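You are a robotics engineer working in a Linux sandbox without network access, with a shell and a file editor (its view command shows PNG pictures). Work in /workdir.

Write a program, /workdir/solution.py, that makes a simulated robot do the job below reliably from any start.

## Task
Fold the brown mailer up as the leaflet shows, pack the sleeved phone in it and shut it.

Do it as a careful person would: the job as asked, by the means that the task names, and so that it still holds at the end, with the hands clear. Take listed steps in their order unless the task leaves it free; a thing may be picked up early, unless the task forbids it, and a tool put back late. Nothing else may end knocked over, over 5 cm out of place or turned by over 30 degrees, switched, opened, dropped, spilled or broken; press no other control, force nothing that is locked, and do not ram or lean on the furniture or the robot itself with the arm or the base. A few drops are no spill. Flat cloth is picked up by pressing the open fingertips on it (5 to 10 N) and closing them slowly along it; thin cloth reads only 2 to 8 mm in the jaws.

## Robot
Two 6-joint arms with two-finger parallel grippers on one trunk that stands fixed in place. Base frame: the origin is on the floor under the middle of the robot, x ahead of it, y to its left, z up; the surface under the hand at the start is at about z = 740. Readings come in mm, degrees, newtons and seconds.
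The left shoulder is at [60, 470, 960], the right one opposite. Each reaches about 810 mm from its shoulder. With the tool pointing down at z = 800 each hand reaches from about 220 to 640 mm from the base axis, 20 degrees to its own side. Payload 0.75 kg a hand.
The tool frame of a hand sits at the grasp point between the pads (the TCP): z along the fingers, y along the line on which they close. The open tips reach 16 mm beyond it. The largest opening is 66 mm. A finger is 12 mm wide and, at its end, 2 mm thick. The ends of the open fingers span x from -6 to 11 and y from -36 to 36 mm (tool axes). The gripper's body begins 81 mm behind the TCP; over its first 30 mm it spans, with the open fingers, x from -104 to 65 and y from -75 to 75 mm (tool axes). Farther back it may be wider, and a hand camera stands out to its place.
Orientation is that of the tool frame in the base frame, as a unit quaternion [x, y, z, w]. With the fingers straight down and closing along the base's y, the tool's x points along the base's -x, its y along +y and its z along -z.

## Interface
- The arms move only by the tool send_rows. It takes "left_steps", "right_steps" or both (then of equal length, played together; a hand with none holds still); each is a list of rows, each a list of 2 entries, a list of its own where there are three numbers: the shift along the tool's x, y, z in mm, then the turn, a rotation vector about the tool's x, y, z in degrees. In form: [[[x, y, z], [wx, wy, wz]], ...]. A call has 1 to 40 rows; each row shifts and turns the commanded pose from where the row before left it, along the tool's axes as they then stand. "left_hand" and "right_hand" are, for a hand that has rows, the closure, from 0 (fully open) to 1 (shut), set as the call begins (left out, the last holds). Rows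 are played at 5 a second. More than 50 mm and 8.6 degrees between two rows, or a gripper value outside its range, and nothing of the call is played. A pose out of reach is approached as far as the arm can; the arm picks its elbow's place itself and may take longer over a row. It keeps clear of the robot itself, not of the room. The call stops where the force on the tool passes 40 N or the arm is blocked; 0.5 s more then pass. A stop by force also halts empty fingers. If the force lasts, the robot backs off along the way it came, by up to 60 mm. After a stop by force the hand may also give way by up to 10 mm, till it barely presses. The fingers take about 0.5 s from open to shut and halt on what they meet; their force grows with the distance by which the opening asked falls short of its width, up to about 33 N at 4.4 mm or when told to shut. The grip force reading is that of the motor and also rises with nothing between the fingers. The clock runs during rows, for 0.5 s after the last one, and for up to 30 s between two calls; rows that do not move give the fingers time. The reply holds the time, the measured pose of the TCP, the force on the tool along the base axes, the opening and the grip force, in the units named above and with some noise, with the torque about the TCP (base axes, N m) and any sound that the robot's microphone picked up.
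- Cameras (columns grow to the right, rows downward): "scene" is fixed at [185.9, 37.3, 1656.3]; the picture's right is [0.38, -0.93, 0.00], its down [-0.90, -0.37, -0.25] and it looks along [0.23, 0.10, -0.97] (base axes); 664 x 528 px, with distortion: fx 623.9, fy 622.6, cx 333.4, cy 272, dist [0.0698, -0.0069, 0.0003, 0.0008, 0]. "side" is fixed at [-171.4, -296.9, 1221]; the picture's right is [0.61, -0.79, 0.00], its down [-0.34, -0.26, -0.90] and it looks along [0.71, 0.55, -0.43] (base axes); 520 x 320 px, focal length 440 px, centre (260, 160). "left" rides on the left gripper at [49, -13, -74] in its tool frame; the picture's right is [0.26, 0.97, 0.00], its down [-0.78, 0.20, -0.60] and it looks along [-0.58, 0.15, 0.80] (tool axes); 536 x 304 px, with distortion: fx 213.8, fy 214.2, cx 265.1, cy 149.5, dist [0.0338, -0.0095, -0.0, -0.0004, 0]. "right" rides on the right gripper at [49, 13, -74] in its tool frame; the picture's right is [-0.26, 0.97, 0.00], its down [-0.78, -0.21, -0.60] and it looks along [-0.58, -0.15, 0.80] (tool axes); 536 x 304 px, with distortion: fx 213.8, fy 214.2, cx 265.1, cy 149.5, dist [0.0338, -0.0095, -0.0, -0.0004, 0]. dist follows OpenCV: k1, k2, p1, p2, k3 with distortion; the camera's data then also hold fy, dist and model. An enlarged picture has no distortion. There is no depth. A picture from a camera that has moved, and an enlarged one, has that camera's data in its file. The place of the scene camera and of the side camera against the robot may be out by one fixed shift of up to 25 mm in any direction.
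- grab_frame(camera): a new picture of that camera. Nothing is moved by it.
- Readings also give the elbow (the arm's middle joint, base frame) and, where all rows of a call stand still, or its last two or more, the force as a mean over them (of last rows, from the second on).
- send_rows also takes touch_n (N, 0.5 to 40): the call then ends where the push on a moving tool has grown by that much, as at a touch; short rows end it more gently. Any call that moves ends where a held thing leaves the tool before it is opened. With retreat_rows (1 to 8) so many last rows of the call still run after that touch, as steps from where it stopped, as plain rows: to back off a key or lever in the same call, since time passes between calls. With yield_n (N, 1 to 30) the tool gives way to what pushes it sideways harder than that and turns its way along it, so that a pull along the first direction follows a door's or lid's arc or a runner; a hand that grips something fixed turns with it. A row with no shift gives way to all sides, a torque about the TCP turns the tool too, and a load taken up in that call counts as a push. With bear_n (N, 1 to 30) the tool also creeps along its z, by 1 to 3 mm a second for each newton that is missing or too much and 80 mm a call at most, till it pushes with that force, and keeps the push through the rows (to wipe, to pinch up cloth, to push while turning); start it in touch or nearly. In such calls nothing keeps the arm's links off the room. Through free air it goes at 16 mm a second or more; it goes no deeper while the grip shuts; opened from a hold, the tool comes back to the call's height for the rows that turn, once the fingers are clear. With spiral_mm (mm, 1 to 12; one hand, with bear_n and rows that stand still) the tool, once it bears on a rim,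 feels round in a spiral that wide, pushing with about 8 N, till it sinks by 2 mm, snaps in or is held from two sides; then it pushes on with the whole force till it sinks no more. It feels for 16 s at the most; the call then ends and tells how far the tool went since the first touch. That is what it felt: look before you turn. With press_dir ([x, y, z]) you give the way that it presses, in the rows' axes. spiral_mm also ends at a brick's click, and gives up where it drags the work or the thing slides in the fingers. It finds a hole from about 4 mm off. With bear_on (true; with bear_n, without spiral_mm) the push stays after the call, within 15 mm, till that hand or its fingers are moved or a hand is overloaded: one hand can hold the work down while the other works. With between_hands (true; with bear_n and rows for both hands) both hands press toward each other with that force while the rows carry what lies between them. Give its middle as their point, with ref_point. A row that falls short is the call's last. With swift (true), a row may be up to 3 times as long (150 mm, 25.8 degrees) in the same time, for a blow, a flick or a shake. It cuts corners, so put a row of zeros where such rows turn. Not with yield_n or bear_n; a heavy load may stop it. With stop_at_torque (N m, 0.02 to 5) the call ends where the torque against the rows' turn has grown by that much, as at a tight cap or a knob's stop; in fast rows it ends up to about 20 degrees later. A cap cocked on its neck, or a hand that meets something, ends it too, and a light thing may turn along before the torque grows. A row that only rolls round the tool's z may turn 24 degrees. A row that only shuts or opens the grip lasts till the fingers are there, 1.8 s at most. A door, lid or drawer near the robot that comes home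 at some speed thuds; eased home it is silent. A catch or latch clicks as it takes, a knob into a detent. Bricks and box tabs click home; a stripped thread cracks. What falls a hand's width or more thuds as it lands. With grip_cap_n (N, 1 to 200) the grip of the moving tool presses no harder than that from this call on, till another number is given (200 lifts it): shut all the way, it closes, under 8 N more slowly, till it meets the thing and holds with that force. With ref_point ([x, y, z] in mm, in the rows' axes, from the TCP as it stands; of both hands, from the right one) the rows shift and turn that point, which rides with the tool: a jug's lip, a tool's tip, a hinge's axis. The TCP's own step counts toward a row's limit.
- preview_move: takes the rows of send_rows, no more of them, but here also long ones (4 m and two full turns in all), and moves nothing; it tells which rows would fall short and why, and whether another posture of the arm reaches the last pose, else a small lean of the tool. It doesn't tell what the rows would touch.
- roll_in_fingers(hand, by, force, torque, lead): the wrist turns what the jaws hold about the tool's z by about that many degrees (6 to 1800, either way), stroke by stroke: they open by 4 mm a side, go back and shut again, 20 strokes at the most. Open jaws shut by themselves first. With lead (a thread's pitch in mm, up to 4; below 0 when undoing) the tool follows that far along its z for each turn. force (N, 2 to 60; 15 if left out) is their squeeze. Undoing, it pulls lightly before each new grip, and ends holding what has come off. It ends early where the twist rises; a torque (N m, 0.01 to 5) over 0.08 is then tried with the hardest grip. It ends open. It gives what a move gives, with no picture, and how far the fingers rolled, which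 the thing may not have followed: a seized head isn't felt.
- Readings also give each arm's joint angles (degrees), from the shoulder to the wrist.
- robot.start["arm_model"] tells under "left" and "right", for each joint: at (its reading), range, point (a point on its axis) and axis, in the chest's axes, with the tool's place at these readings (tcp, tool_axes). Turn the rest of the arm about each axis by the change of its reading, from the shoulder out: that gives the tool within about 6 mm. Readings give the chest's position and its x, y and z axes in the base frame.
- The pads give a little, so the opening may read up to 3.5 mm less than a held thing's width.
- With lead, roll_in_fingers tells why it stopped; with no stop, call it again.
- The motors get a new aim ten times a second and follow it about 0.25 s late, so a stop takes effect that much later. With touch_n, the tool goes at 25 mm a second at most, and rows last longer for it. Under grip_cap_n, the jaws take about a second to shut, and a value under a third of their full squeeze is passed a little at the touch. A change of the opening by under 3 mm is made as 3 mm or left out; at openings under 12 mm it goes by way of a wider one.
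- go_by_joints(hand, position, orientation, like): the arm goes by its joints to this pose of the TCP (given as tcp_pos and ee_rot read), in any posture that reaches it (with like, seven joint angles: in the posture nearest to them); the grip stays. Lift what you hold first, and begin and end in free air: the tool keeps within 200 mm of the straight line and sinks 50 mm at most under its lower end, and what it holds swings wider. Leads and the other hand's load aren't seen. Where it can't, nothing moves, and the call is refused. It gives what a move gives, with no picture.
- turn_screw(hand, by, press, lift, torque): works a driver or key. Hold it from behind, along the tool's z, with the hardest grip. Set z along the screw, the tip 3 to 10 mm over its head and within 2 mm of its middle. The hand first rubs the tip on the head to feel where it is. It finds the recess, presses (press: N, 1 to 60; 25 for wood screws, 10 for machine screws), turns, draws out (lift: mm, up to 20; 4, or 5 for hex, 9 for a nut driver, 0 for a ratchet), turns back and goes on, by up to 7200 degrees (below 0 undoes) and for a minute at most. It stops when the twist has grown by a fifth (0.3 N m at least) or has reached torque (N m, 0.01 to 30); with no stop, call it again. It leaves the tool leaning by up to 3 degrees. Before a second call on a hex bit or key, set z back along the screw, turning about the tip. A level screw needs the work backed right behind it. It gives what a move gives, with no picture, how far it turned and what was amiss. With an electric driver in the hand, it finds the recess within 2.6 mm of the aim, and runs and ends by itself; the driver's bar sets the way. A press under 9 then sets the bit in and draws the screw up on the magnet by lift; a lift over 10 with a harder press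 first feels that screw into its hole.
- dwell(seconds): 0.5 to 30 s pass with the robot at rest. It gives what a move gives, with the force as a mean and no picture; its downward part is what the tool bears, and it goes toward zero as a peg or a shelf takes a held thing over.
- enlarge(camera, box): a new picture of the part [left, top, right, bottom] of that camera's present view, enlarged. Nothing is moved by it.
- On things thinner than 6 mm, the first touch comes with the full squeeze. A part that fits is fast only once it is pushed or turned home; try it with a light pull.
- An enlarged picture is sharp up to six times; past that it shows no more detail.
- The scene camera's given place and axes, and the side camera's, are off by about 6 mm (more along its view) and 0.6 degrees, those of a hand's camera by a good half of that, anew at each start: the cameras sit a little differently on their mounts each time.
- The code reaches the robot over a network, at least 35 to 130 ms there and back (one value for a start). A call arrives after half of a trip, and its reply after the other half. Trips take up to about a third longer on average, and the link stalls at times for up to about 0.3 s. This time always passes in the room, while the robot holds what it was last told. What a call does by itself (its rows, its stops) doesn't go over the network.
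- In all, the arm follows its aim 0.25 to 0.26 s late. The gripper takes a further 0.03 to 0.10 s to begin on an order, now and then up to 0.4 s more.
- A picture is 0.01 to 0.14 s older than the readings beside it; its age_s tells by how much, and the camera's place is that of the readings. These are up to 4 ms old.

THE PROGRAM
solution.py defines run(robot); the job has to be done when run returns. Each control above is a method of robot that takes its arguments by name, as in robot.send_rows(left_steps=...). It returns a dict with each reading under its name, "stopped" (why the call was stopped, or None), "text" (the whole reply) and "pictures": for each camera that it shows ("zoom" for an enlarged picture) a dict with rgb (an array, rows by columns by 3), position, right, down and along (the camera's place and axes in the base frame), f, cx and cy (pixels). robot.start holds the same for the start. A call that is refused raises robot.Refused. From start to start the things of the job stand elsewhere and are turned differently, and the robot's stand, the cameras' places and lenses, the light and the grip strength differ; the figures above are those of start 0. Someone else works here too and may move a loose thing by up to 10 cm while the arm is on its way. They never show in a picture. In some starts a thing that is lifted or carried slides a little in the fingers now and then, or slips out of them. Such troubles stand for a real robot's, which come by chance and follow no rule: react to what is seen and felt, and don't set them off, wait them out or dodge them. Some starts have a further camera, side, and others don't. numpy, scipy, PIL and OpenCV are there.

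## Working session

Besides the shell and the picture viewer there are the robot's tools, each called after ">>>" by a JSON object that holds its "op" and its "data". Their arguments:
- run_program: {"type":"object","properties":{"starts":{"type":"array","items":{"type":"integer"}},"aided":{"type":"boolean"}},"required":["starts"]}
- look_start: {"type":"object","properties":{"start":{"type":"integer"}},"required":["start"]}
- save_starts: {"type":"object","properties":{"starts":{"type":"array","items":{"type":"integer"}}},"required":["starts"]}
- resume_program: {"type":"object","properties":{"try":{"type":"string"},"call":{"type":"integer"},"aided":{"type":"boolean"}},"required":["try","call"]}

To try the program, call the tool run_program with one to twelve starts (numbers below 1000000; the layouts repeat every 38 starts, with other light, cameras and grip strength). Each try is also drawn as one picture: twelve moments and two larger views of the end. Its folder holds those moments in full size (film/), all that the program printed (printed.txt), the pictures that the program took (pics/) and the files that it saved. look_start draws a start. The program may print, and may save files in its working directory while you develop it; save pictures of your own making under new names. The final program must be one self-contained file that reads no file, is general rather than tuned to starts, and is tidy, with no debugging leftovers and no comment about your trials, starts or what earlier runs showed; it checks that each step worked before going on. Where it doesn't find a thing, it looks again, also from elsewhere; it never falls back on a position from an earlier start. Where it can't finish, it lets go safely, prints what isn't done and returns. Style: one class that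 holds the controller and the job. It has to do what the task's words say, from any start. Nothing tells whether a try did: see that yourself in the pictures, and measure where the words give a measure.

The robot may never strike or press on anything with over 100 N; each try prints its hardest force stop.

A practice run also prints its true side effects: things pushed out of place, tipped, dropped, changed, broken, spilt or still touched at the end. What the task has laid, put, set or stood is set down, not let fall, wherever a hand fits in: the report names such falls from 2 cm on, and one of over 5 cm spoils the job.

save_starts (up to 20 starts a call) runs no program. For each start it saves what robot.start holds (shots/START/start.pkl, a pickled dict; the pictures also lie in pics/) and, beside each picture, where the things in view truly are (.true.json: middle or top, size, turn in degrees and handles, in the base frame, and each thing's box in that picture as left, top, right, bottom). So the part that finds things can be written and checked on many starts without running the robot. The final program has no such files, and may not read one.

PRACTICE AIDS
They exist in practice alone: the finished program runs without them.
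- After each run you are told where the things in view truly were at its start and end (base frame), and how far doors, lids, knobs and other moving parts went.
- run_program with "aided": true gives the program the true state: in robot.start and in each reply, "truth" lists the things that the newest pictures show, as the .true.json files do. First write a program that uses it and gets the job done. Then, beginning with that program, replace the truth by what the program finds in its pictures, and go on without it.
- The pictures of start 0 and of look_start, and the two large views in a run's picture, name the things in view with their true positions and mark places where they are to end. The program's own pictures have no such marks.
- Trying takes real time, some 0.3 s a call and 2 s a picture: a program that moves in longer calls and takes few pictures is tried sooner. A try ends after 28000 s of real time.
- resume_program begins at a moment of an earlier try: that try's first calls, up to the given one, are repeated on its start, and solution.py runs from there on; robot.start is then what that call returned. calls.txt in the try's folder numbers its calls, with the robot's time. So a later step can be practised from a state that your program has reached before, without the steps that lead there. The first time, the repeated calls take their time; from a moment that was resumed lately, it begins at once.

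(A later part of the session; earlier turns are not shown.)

View /workdir/m0.png

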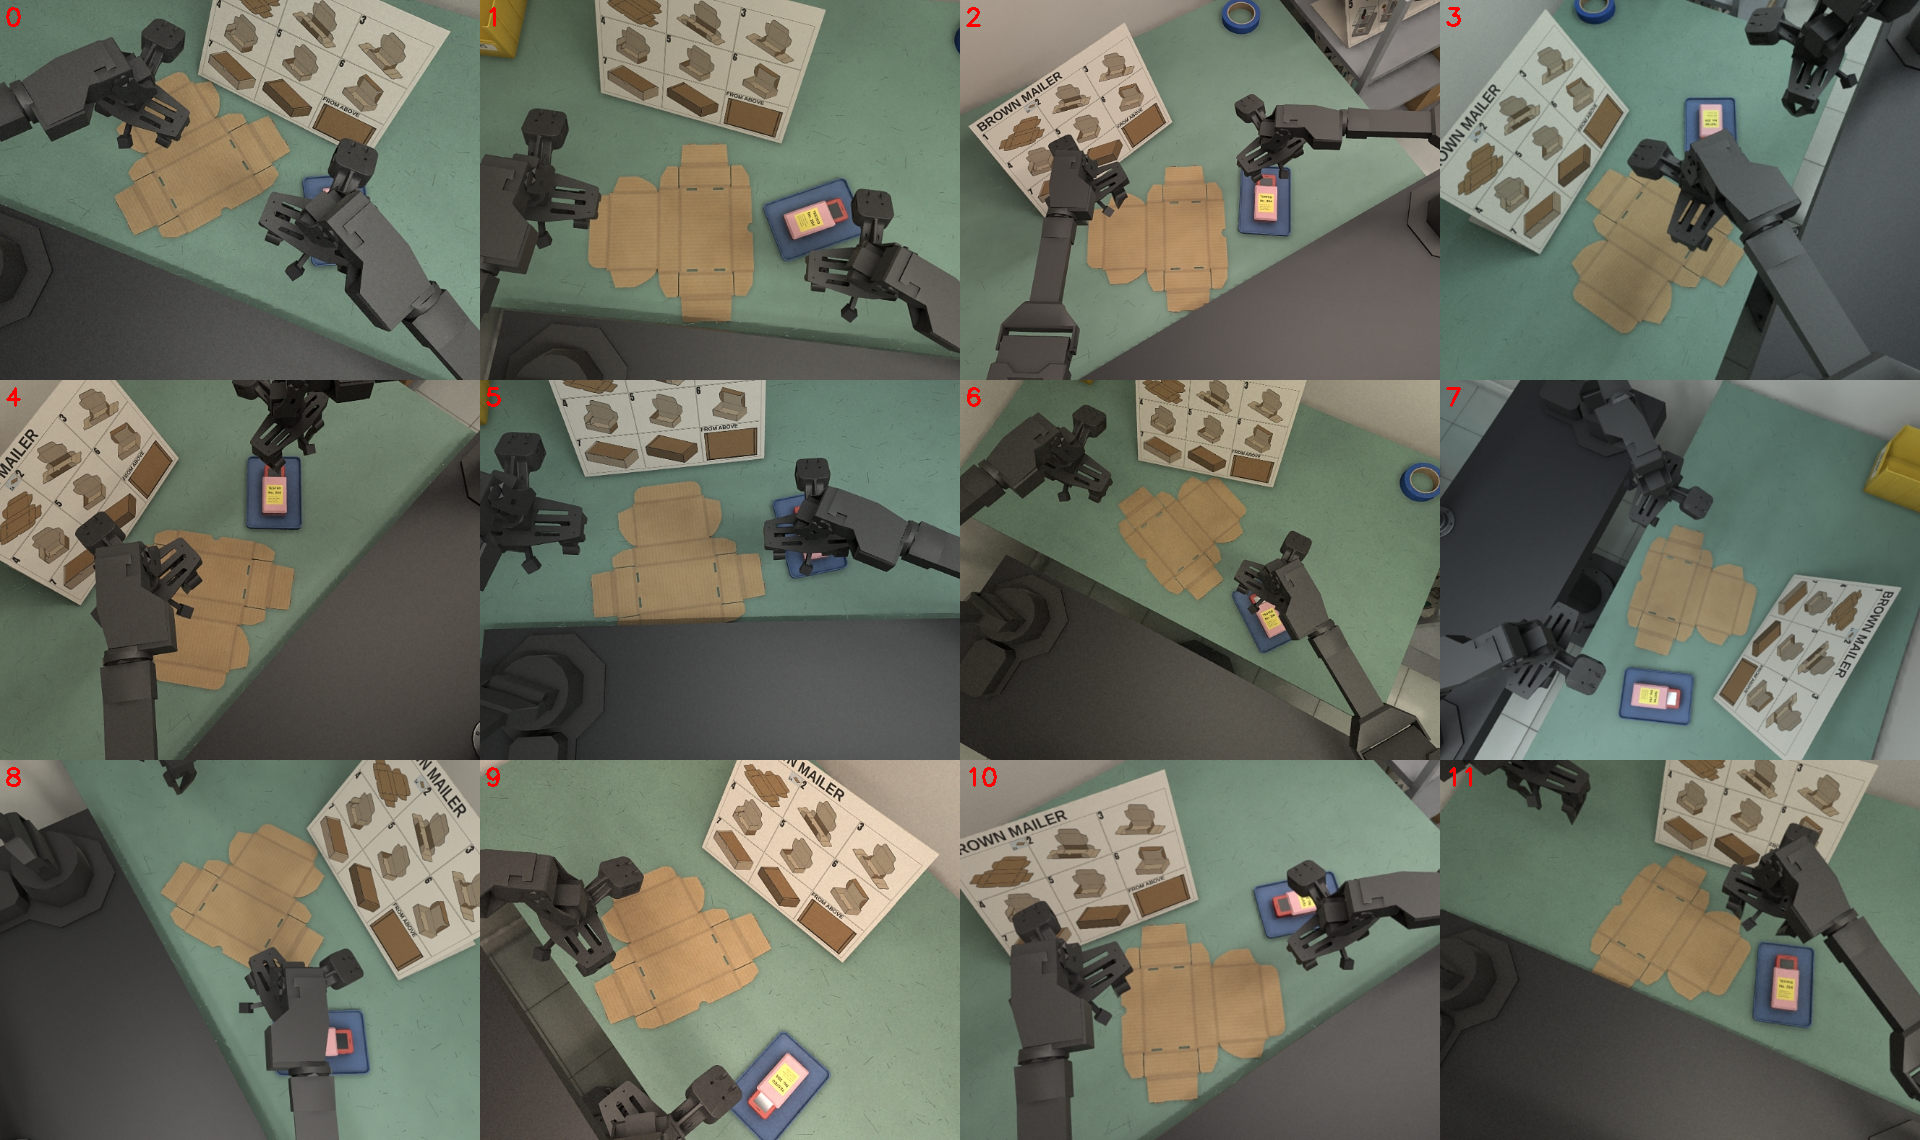

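View /workdir/m1.png

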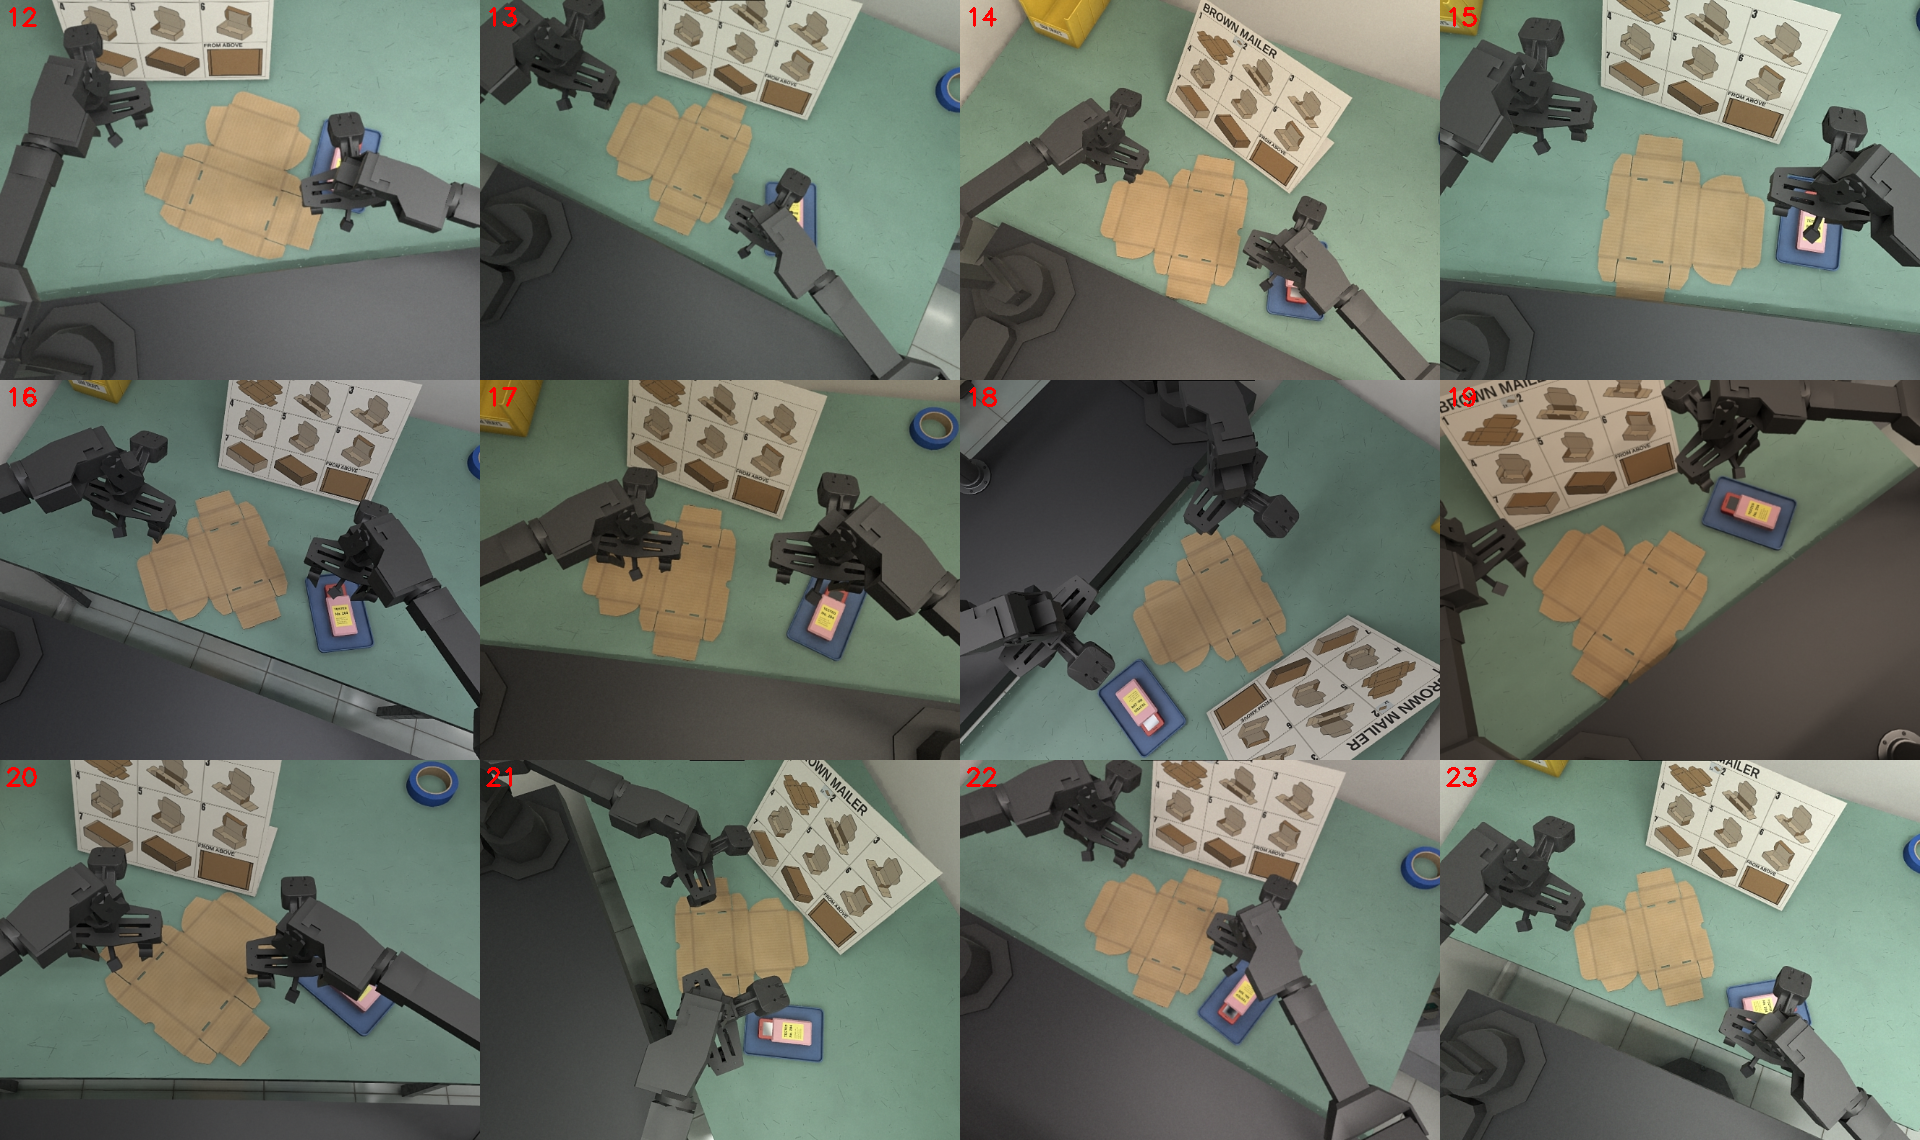

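View /workdir/m2.png

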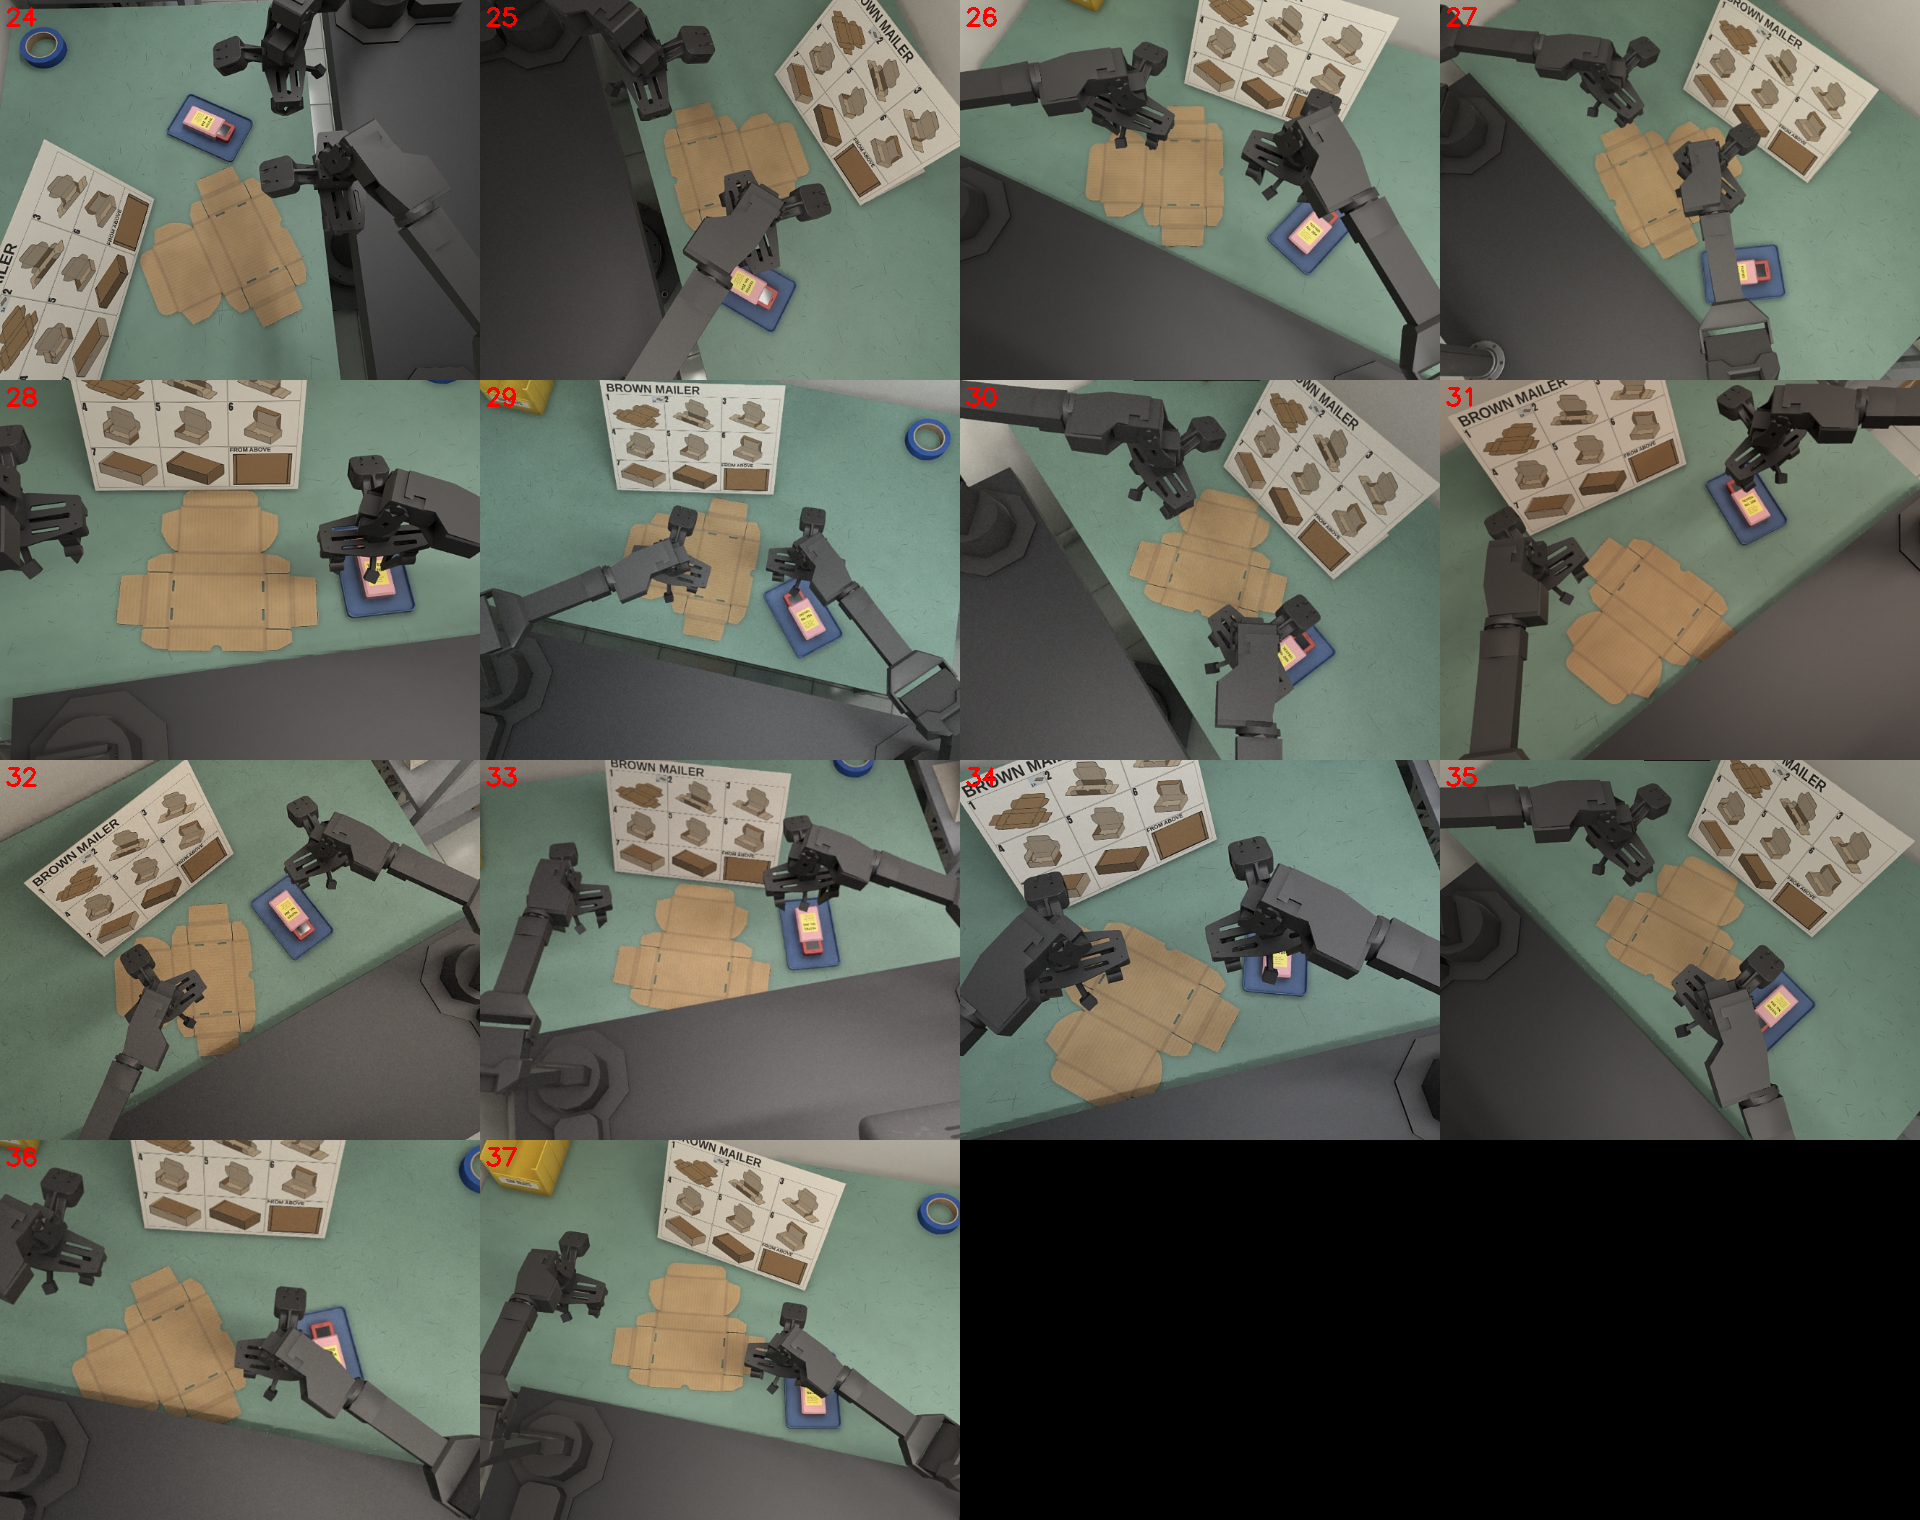

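```bash
cd /workdir; cat > solution.py <<'E'
import numpy as np, cv2
def run(robot):
    x0,y0,x1,y1=165,0,450,175
    for j in range(3):
        for i in range(3):
            l=x0+i*(x1-x0)//3; t=y0+j*(y1-y0)//3
            r=robot.enlarge(camera='scene',box=[l-8,max(0,t-5),l+(x1-x0)//3+8,t+(y1-y0)//3+10])
    r=robot.enlarge(camera='scene',box=[x0,y0,x1,y1])
E
```

```text
(no output)
```

>>> {"op": "run_program", "data": {"starts": [29]}}

```text
start 29: the program ran to its end; ended at 1 s after 10 calls; force stops 0; side effects: none; picture: runs/004_start29/film.png
truly, at the start (base frame, mm): brown mailer middle [450.0, 69.0, 741.0], turned 2.0 degrees; sleeved phone middle [374.0, -171.0, 756.0], turned -50.0 degrees; brown mailer inside top [449.0, 73.0, 743.0], turned 2.0 degrees; blue parts tray middle [374.0, -171.0, 745.0], turned -50.0 degrees; brown mailer front wall middle [452.0, -7.0, 741.0], turned to 0.0 degrees (shut 90.0, open 0.0); brown mailer left front ear middle [339.0, -9.0, 741.0], turned to -0.0 degrees (shut 90.0, open 0.0); brown mailer left back ear middle [335.0, 141.0, 741.0], turned to 0.0 degrees (shut 90.0, open 0.0); brown mailer left outer wall middle [334.0, 66.0, 741.0], turned to 0.0 degrees (shut 90.0, open 0.0); brown mailer left wall top middle [308.0, 65.0, 741.0], turned to 0.0 degrees (shut 90.0, open 0.0); brown mailer left inner wall middle [282.0, 64.0, 741.0], turned to 0.0 degrees (shut 90.0, open 0.0); brown mailer left lid wing middle [348.0, 220.0, 741.0], turned to 0.0 degrees (shut 90.0, open 0.0); brown mailer back wall middle [447.0, 146.0, 741.0], turned to -0.0 degrees (shut 90.0, open 0.0); brown mailer right front ear middle [565.0, -3.0, 741.0], turned to -0.0 degrees (shut 90.0, open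 0.0); brown mailer lid middle [445.0, 220.0, 741.0], turned to -0.0 degrees (shut 90.0, open 0.0); brown mailer tuck flap middle [444.0, 292.0, 741.0], turned to -0.0 degrees (shut 90.0, open 0.0); brown mailer right outer wall middle [566.0, 72.0, 741.0], turned to 0.0 degrees (shut 90.0, open 0.0)
truly, at the end (base frame, mm): brown mailer middle [450.0, 69.0, 741.0], turned 2.0 degrees; sleeved phone middle [374.0, -171.0, 756.0], turned -50.0 degrees; brown mailer inside top [449.0, 73.0, 743.0], turned 2.0 degrees; blue parts tray middle [374.0, -171.0, 745.0], turned -50.0 degrees; brown mailer front wall middle [452.0, -7.0, 741.0], turned to 0.0 degrees (shut 90.0, open 0.0); brown mailer left front ear middle [339.0, -9.0, 741.0], turned to -0.0 degrees (shut 90.0, open 0.0); brown mailer left back ear middle [335.0, 141.0, 741.0], turned to 0.0 degrees (shut 90.0, open 0.0); brown mailer left outer wall middle [334.0, 66.0, 741.0], turned to 0.0 degrees (shut 90.0, open 0.0); brown mailer left wall top middle [308.0, 65.0, 741.0], turned to 0.0 degrees (shut 90.0, open 0.0); brown mailer left inner wall middle [282.0, 64.0, 741.0], turned to 0.0 degrees (shut 90.0, open 0.0); brown mailer left lid wing middle [348.0, 220.0, 741.0], turned to 0.0 degrees (shut 90.0, open 0.0); brown mailer back wall middle [447.0, 146.0, 741.0], turned to -0.0 degrees (shut 90.0, open 0.0); brown mailer right front ear middle [565.0, -3.0, 741.0], turned to -0.0 degrees (shut 90.0, open 0.0); brown mailer lid middle [445.0, 220.0, 741.0], turned to -0.0 degrees (shut 90.0, open 0.0); brown mailer tuck flap middle [444.0, 292.0, 741.0], turned to -0.0 degrees (shut 90.0, open 0.0); brown mailer right outer wall middle [566.0, 72.0, 741.0], turned to 0.0 degrees (shut 90.0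, open 0.0)
truly, parts that move: brown mailer front wall turns from 90 (shut) to 0 (open) degrees: 0 at the start, 0 to 0 on the way, 0 at the end; brown mailer left front ear turns from 90 (shut) to 0 (open) degrees: -0 at the start, -0 to -0 on the way, -0 at the end; brown mailer left back ear turns from 90 (shut) to 0 (open) degrees: 0 at the start, 0 to 0 on the way, 0 at the end; brown mailer left outer wall turns from 90 (shut) to 0 (open) degrees: 0 at the start, 0 to 0 on the way, 0 at the end; brown mailer left wall top turns from 90 (shut) to 0 (open) degrees: 0 at the start, 0 to 0 on the way, 0 at the end; brown mailer left inner wall turns from 90 (shut) to 0 (open) degrees: 0 at the start, 0 to 0 on the way, 0 at the end; brown mailer left lid wing turns from 90 (shut) to 0 (open) degrees: 0 at the start, 0 to 0 on the way, 0 at the end; brown mailer back wall turns from 90 (shut) to 0 (open) degrees: -0 at the start, -0 to -0 on the way, -0 at the end
```

```bash
cd /workdir; python3 -c "
import cv2,numpy as np
ims=[cv2.imread(f'runs/004_start29/pics/{i:03d}_zoom.png') for i in range(1,10)]
print(ims[0].shape)
cv2.imwrite('leaf.png',np.vstack([np.hstack(ims[i:i+3]) for i in (0,3,6)]))
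"
```

```text
(524, 664, 3)
```

View /workdir/leaf.png

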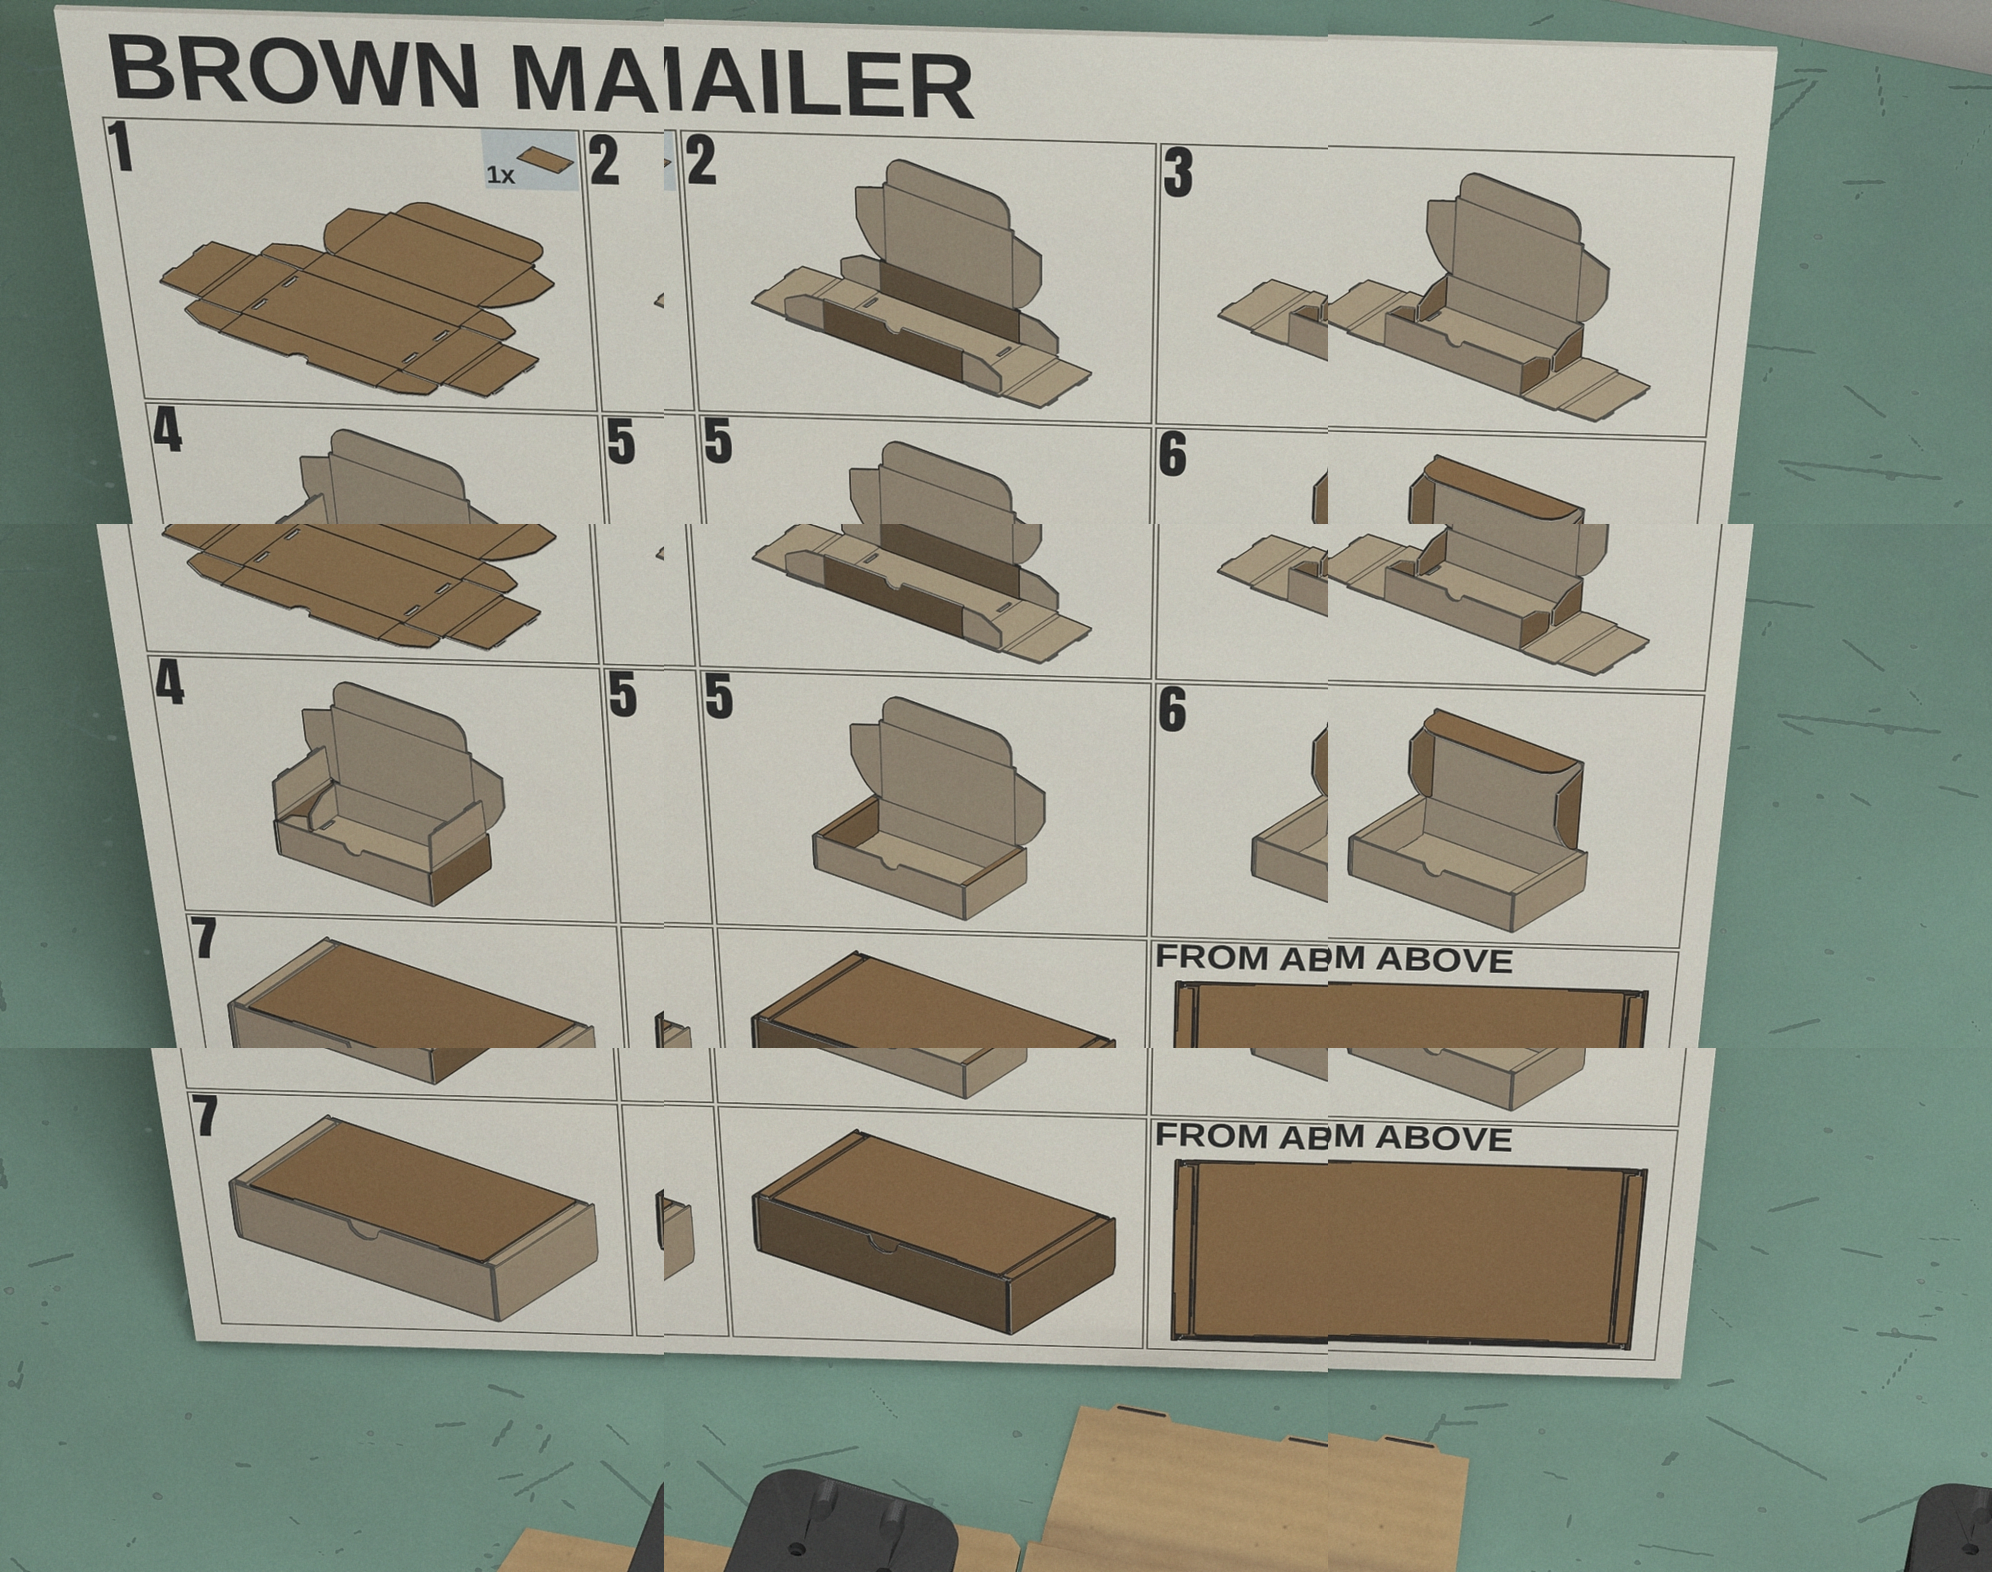

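View /workdir/runs/003_start0/pics/003_zoom.png

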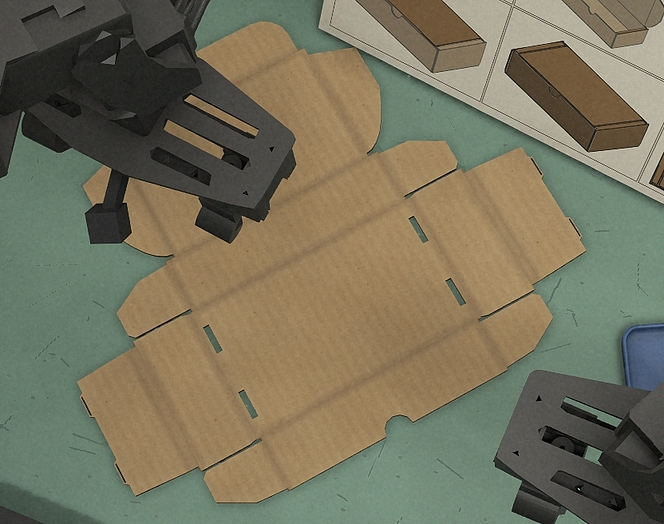

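View /workdir/runs/003_start0/film.png

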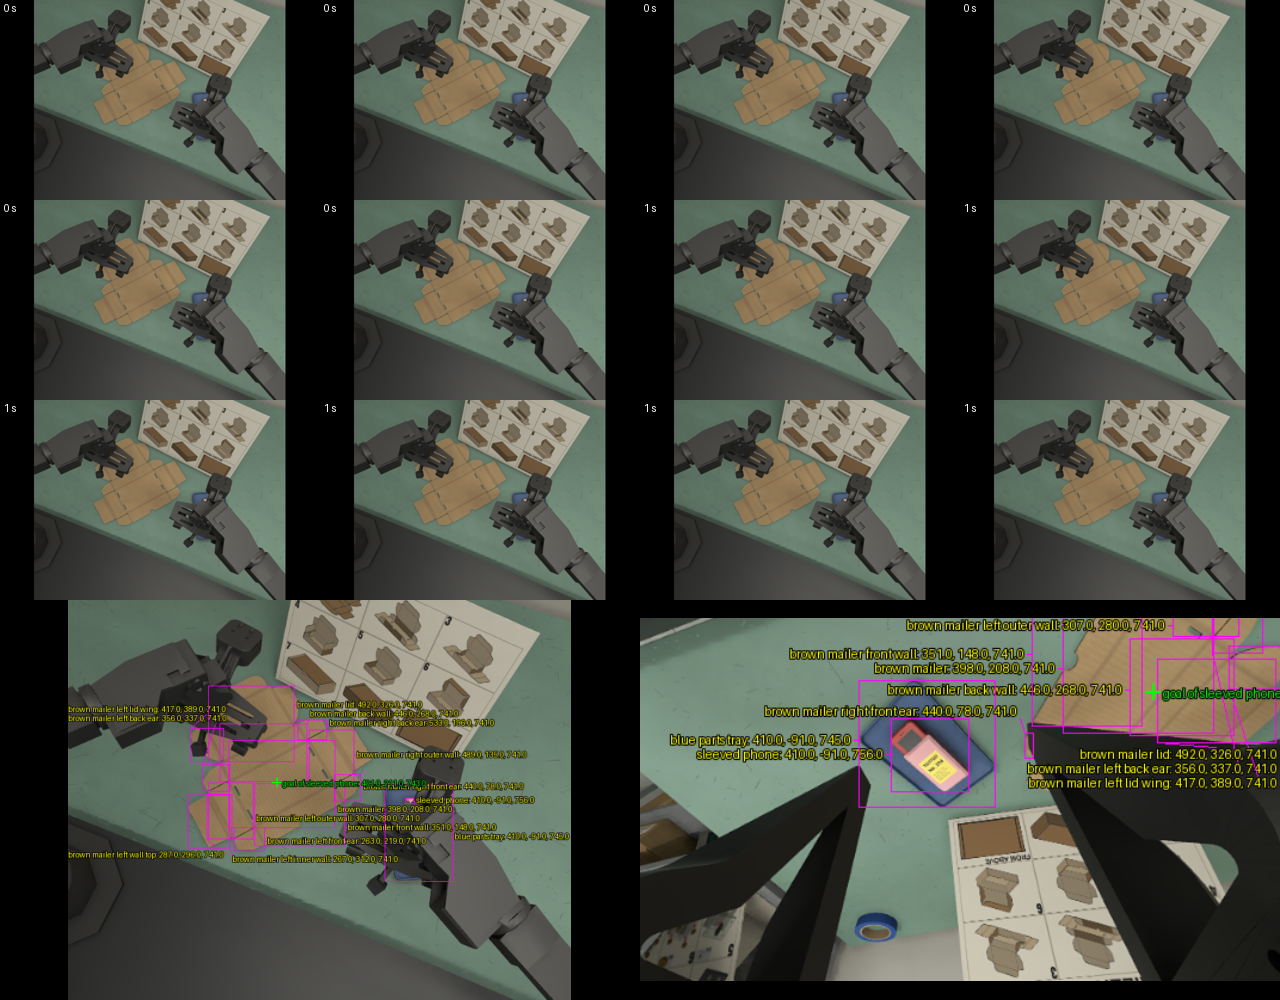

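```bash
cd /workdir; mkdir -p dev; cat > dev/geom.py <<'E'
import json,numpy as np,collections
acc=collections.defaultdict(list)
for s in range(38):
    T={}
    for c in ['scene','side','left','right']:
        try:
            for t in json.load(open(f'shots/{s}/pics/000_{c}.true.json'))['things']: T[t['name']]=t
        except Exception as e: pass
    m=T['brown mailer']; a=np.radians(m['yaw']); R=np.array([[np.cos(a),-np.sin(a),0],[np.sin(a),np.cos(a),0],[0,0,1]])
    c=np.array(m['centre']); c[2]=740
    for n,t in T.items():
        if n.startswith('brown mailer '):
            for k in ['centre','pivot','top']:
                if k in t: acc[n[13:],k].append(R.T@(np.array(t[k])-c))
            if 'handles' in t: acc[n[13:],'handle'].append(R.T@(np.array(t['handles'][0])-c))
            if 'axis' in t: acc[n[13:],'axis'].append(R.T@np.array(t['axis']))
for k in sorted(acc): print(k,len(acc[k]),np.round(np.mean(acc[k],0),1),np.round(np.std(acc[k],0),1))
E
python3 dev/geom.py
cat > solution.py <<'E'
import numpy as np, cv2, time, os
def run(robot):
    print(os.getcwd(), os.listdir('.'))
    def show(r):
        print({k:v for k,v in r.items() if k not in ('pictures','text','truth')}, list(r.get('pictures',{})))
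    t=time.time()
    r=robot.send_rows(left_steps=[[[0,20,0],[0,0,0]]]*5,right_steps=[[[0,-30,0],[0,0,0]]]*5)
    print(time.time()-t); show(r); print(r['text'])
    for i in range(3):
        t=time.time()
        r=robot.send_rows(left_steps=[[[0,0,0],[0,0,0]]]*2,right_steps=[[[0,0,0],[0,0,0]]]*2)
        print(time.time()-t,r['time_s'],r['left_tcp_pos'],r['right_tcp_pos'],r['left_ee_rot'])
    t=time.time()
    r=robot.send_rows(left_steps=[[[0,0,4],[0,0,0]]]*40,right_steps=[[[0,0,4],[0,0,0]]]*40)
    print(time.time()-t,r['time_s'],r['left_tcp_pos'],r['right_tcp_pos'],r['left_ee_rot'])
    t=time.time()
    r=robot.grab_frame(camera='scene'); print(time.time()-t); show(r); print(r['text'])
    t=time.time()
    r=robot.grab_frame(camera='left'); print(time.time()-t)
    t=time.time()
    r=robot.enlarge(camera='scene',box=[200,100,400,300]); print(time.time()-t); show(r)
    r=robot.preview_move(left_steps=[[[-600,0,0],[0,0,0]]]); show(r); print(r['text'])
    r=robot.dwell(seconds=1); show(r)
E
```

```text
('back wall', 'axis') 33 [ 1. -0.  0.] [0. 0. 0.]
('back wall', 'centre') 33 [ 0.1 76.6  1. ] [0.7 0.5 0. ]
('back wall', 'pivot') 33 [ 0. 54.  1.] [0.5 0.4 0. ]
('front wall', 'axis') 35 [-1.  0.  0.] [0. 0. 0.]
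('front wall', 'centre') 35 [ -0.1 -76.2   1. ] [0.5 0.4 0. ]
('front wall', 'pivot') 35 [ -0.1 -54.    1. ] [0.4 0.4 0. ]
('inside', 'top') 38 [-0.1  4.   3. ] [0.5 0.4 0. ]
('left back ear', 'axis') 34 [0. 1. 0.] [0. 0. 0.]
('left back ear', 'centre') 34 [-113.    75.4    1. ] [0.7 0.8 0. ]
('left back ear', 'handle') 34 [-131.9   71.3    1. ] [0.7 0.8 0. ]
('left back ear', 'pivot') 34 [-89.8  77.3   1. ] [0.7 0.6 0. ]
('left front ear', 'axis') 36 [0. 1. 0.] [0. 0. 0.]
('left front ear', 'centre') 36 [-113.2  -75.2    1. ] [0.5 0.8 0. ]
('left front ear', 'handle') 36 [-132.1  -71.2    1. ] [0.5 0.8 0. ]
('left front ear', 'pivot') 36 [-90.  -77.2   1. ] [0.6 0.6 0. ]
('left inner wall', 'axis') 31 [0. 1. 0.] [0. 0. 0.]
('left inner wall', 'centre') 31 [-1.672e+02  1.000e-01  1.000e+00] [0.4 1.  0. ]
('left inner wall', 'handle') 31 [-181.5    0.2    1. ] [0.4 1.2 0. ]
('left inner wall', 'pivot') 31 [-145.2    0.2    1. ] [0.4 1.  0. ]
('left lid wing', 'axis') 29 [0. 1. 0.] [0. 0. 0.]
('left lid wing', 'centre') 29 [-97.7 153.6   1. ] [1.  0.6 0. ]
('left lid wing', 'handle') 29 [-109.8  165.5    1. ] [1.1 0.7 0. ]
('left lid wing', 'pivot') 29 [-81.8 149.8   1. ] [1.  0.5 0. ]
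('left outer wall', 'axis') 34 [0. 1. 0.] [0. 0. 0.]
('left outer wall', 'centre') 34 [-1.161e+02  1.000e-01  1.000e+00] [0.4 0.8 0. ]
('left outer wall', 'pivot') 34 [-93.3   0.    1. ] [0.4 0.6 0. ]
('left wall top', 'axis') 33 [0. 1. 0.] [0. 0. 0.]
('left wall top', 'centre') 33 [-141.9    0.     1. ] [0.5 0.9 0. ]
('left wall top', 'pivot') 33 [-138.3    0.2    1. ] [0.4 1.  0. ]
('lid', 'axis') 25 [ 1. -0.  0.] [0. 0. 0.]
('lid', 'centre') 25 [1.000e-01 1.514e+02 1.000e+00] [1.  0.4 0. ]
('lid', 'pivot') 25 [ 0. 99.  1.] [0.8 0.4 0. ]
('right back ear', 'axis') 31 [-0. -1.  0.] [0. 0. 0.]
('right back ear', 'centre') 31 [113.   75.2   1. ] [0.7 0.8 0. ]
('right back ear', 'handle') 31 [131.8  71.2   1. ] [0.7 0.8 0. ]
('right back ear', 'pivot') 31 [89.7 77.2  1. ] [0.7 0.6 0. ]
('right front ear', 'axis') 24 [-0. -1.  0.] [0. 0. 0.]
('right front ear', 'centre') 24 [112.9 -75.5   1. ] [0.5 0.8 0. ]
('right front ear', 'handle') 24 [131.8 -71.6   1. ] [0.5 0.8 0. ]
('right front ear', 'pivot') 24 [ 89.8 -77.6   1. ] [0.5 0.6 0. ]
('right inner wall', 'axis') 19 [-0. -1.  0.] [0. 0. 0.]
('right inner wall', 'centre') 19 [167.1  -0.    1. ] [0.3 1.1 0. ]
('right inner wall', 'handle') 19 [ 1.812e+02 -1.000e-01  1.000e+00] [0.4 1.1 0. ]
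('right inner wall', 'pivot') 19 [145.   0.   1.] [0.4 1.1 0. ]
('right lid wing', 'axis') 25 [ 0. -1.  0.] [0. 0. 0.]
('right lid wing', 'centre') 25 [ 97.8 153.3   1. ] [1.  0.8 0. ]
('right lid wing', 'handle') 25 [110.  165.3   1. ] [1.1 0.7 0. ]
('right lid wing', 'pivot') 25 [ 81.9 149.7   1. ] [1.1 0.5 0. ]
('right outer wall', 'axis') 31 [-0. -1.  0.] [0. 0. 0.]
('right outer wall', 'centre') 31 [116.   -0.3   1. ] [0.4 0.8 0. ]
('right outer wall', 'pivot') 31 [93.2 -0.1  1. ] [0.4 0.6 0. ]
('right wall top', 'axis') 21 [-0. -1.  0.] [0. 0. 0.]
('right wall top', 'centre') 21 [141.7  -0.    1. ] [0.3 0.9 0. ]
('right wall top', 'pivot') 21 [138.3  -0.    1. ] [0.4 0.9 0. ]
('tuck flap', 'axis') 21 [ 1. -0.  0.] [0. 0. 0.]
('tuck flap', 'centre') 21 [  0.4 222.8   1. ] [1.1 0.4 0. ]
('tuck flap', 'handle') 21 [1.000e-01 2.337e+02 1.000e+00] [1.3 0.4 0. ]
('tuck flap', 'pivot') 21 [1.000e-01 2.035e+02 1.000e+00] [1.  0.4 0. ]
```

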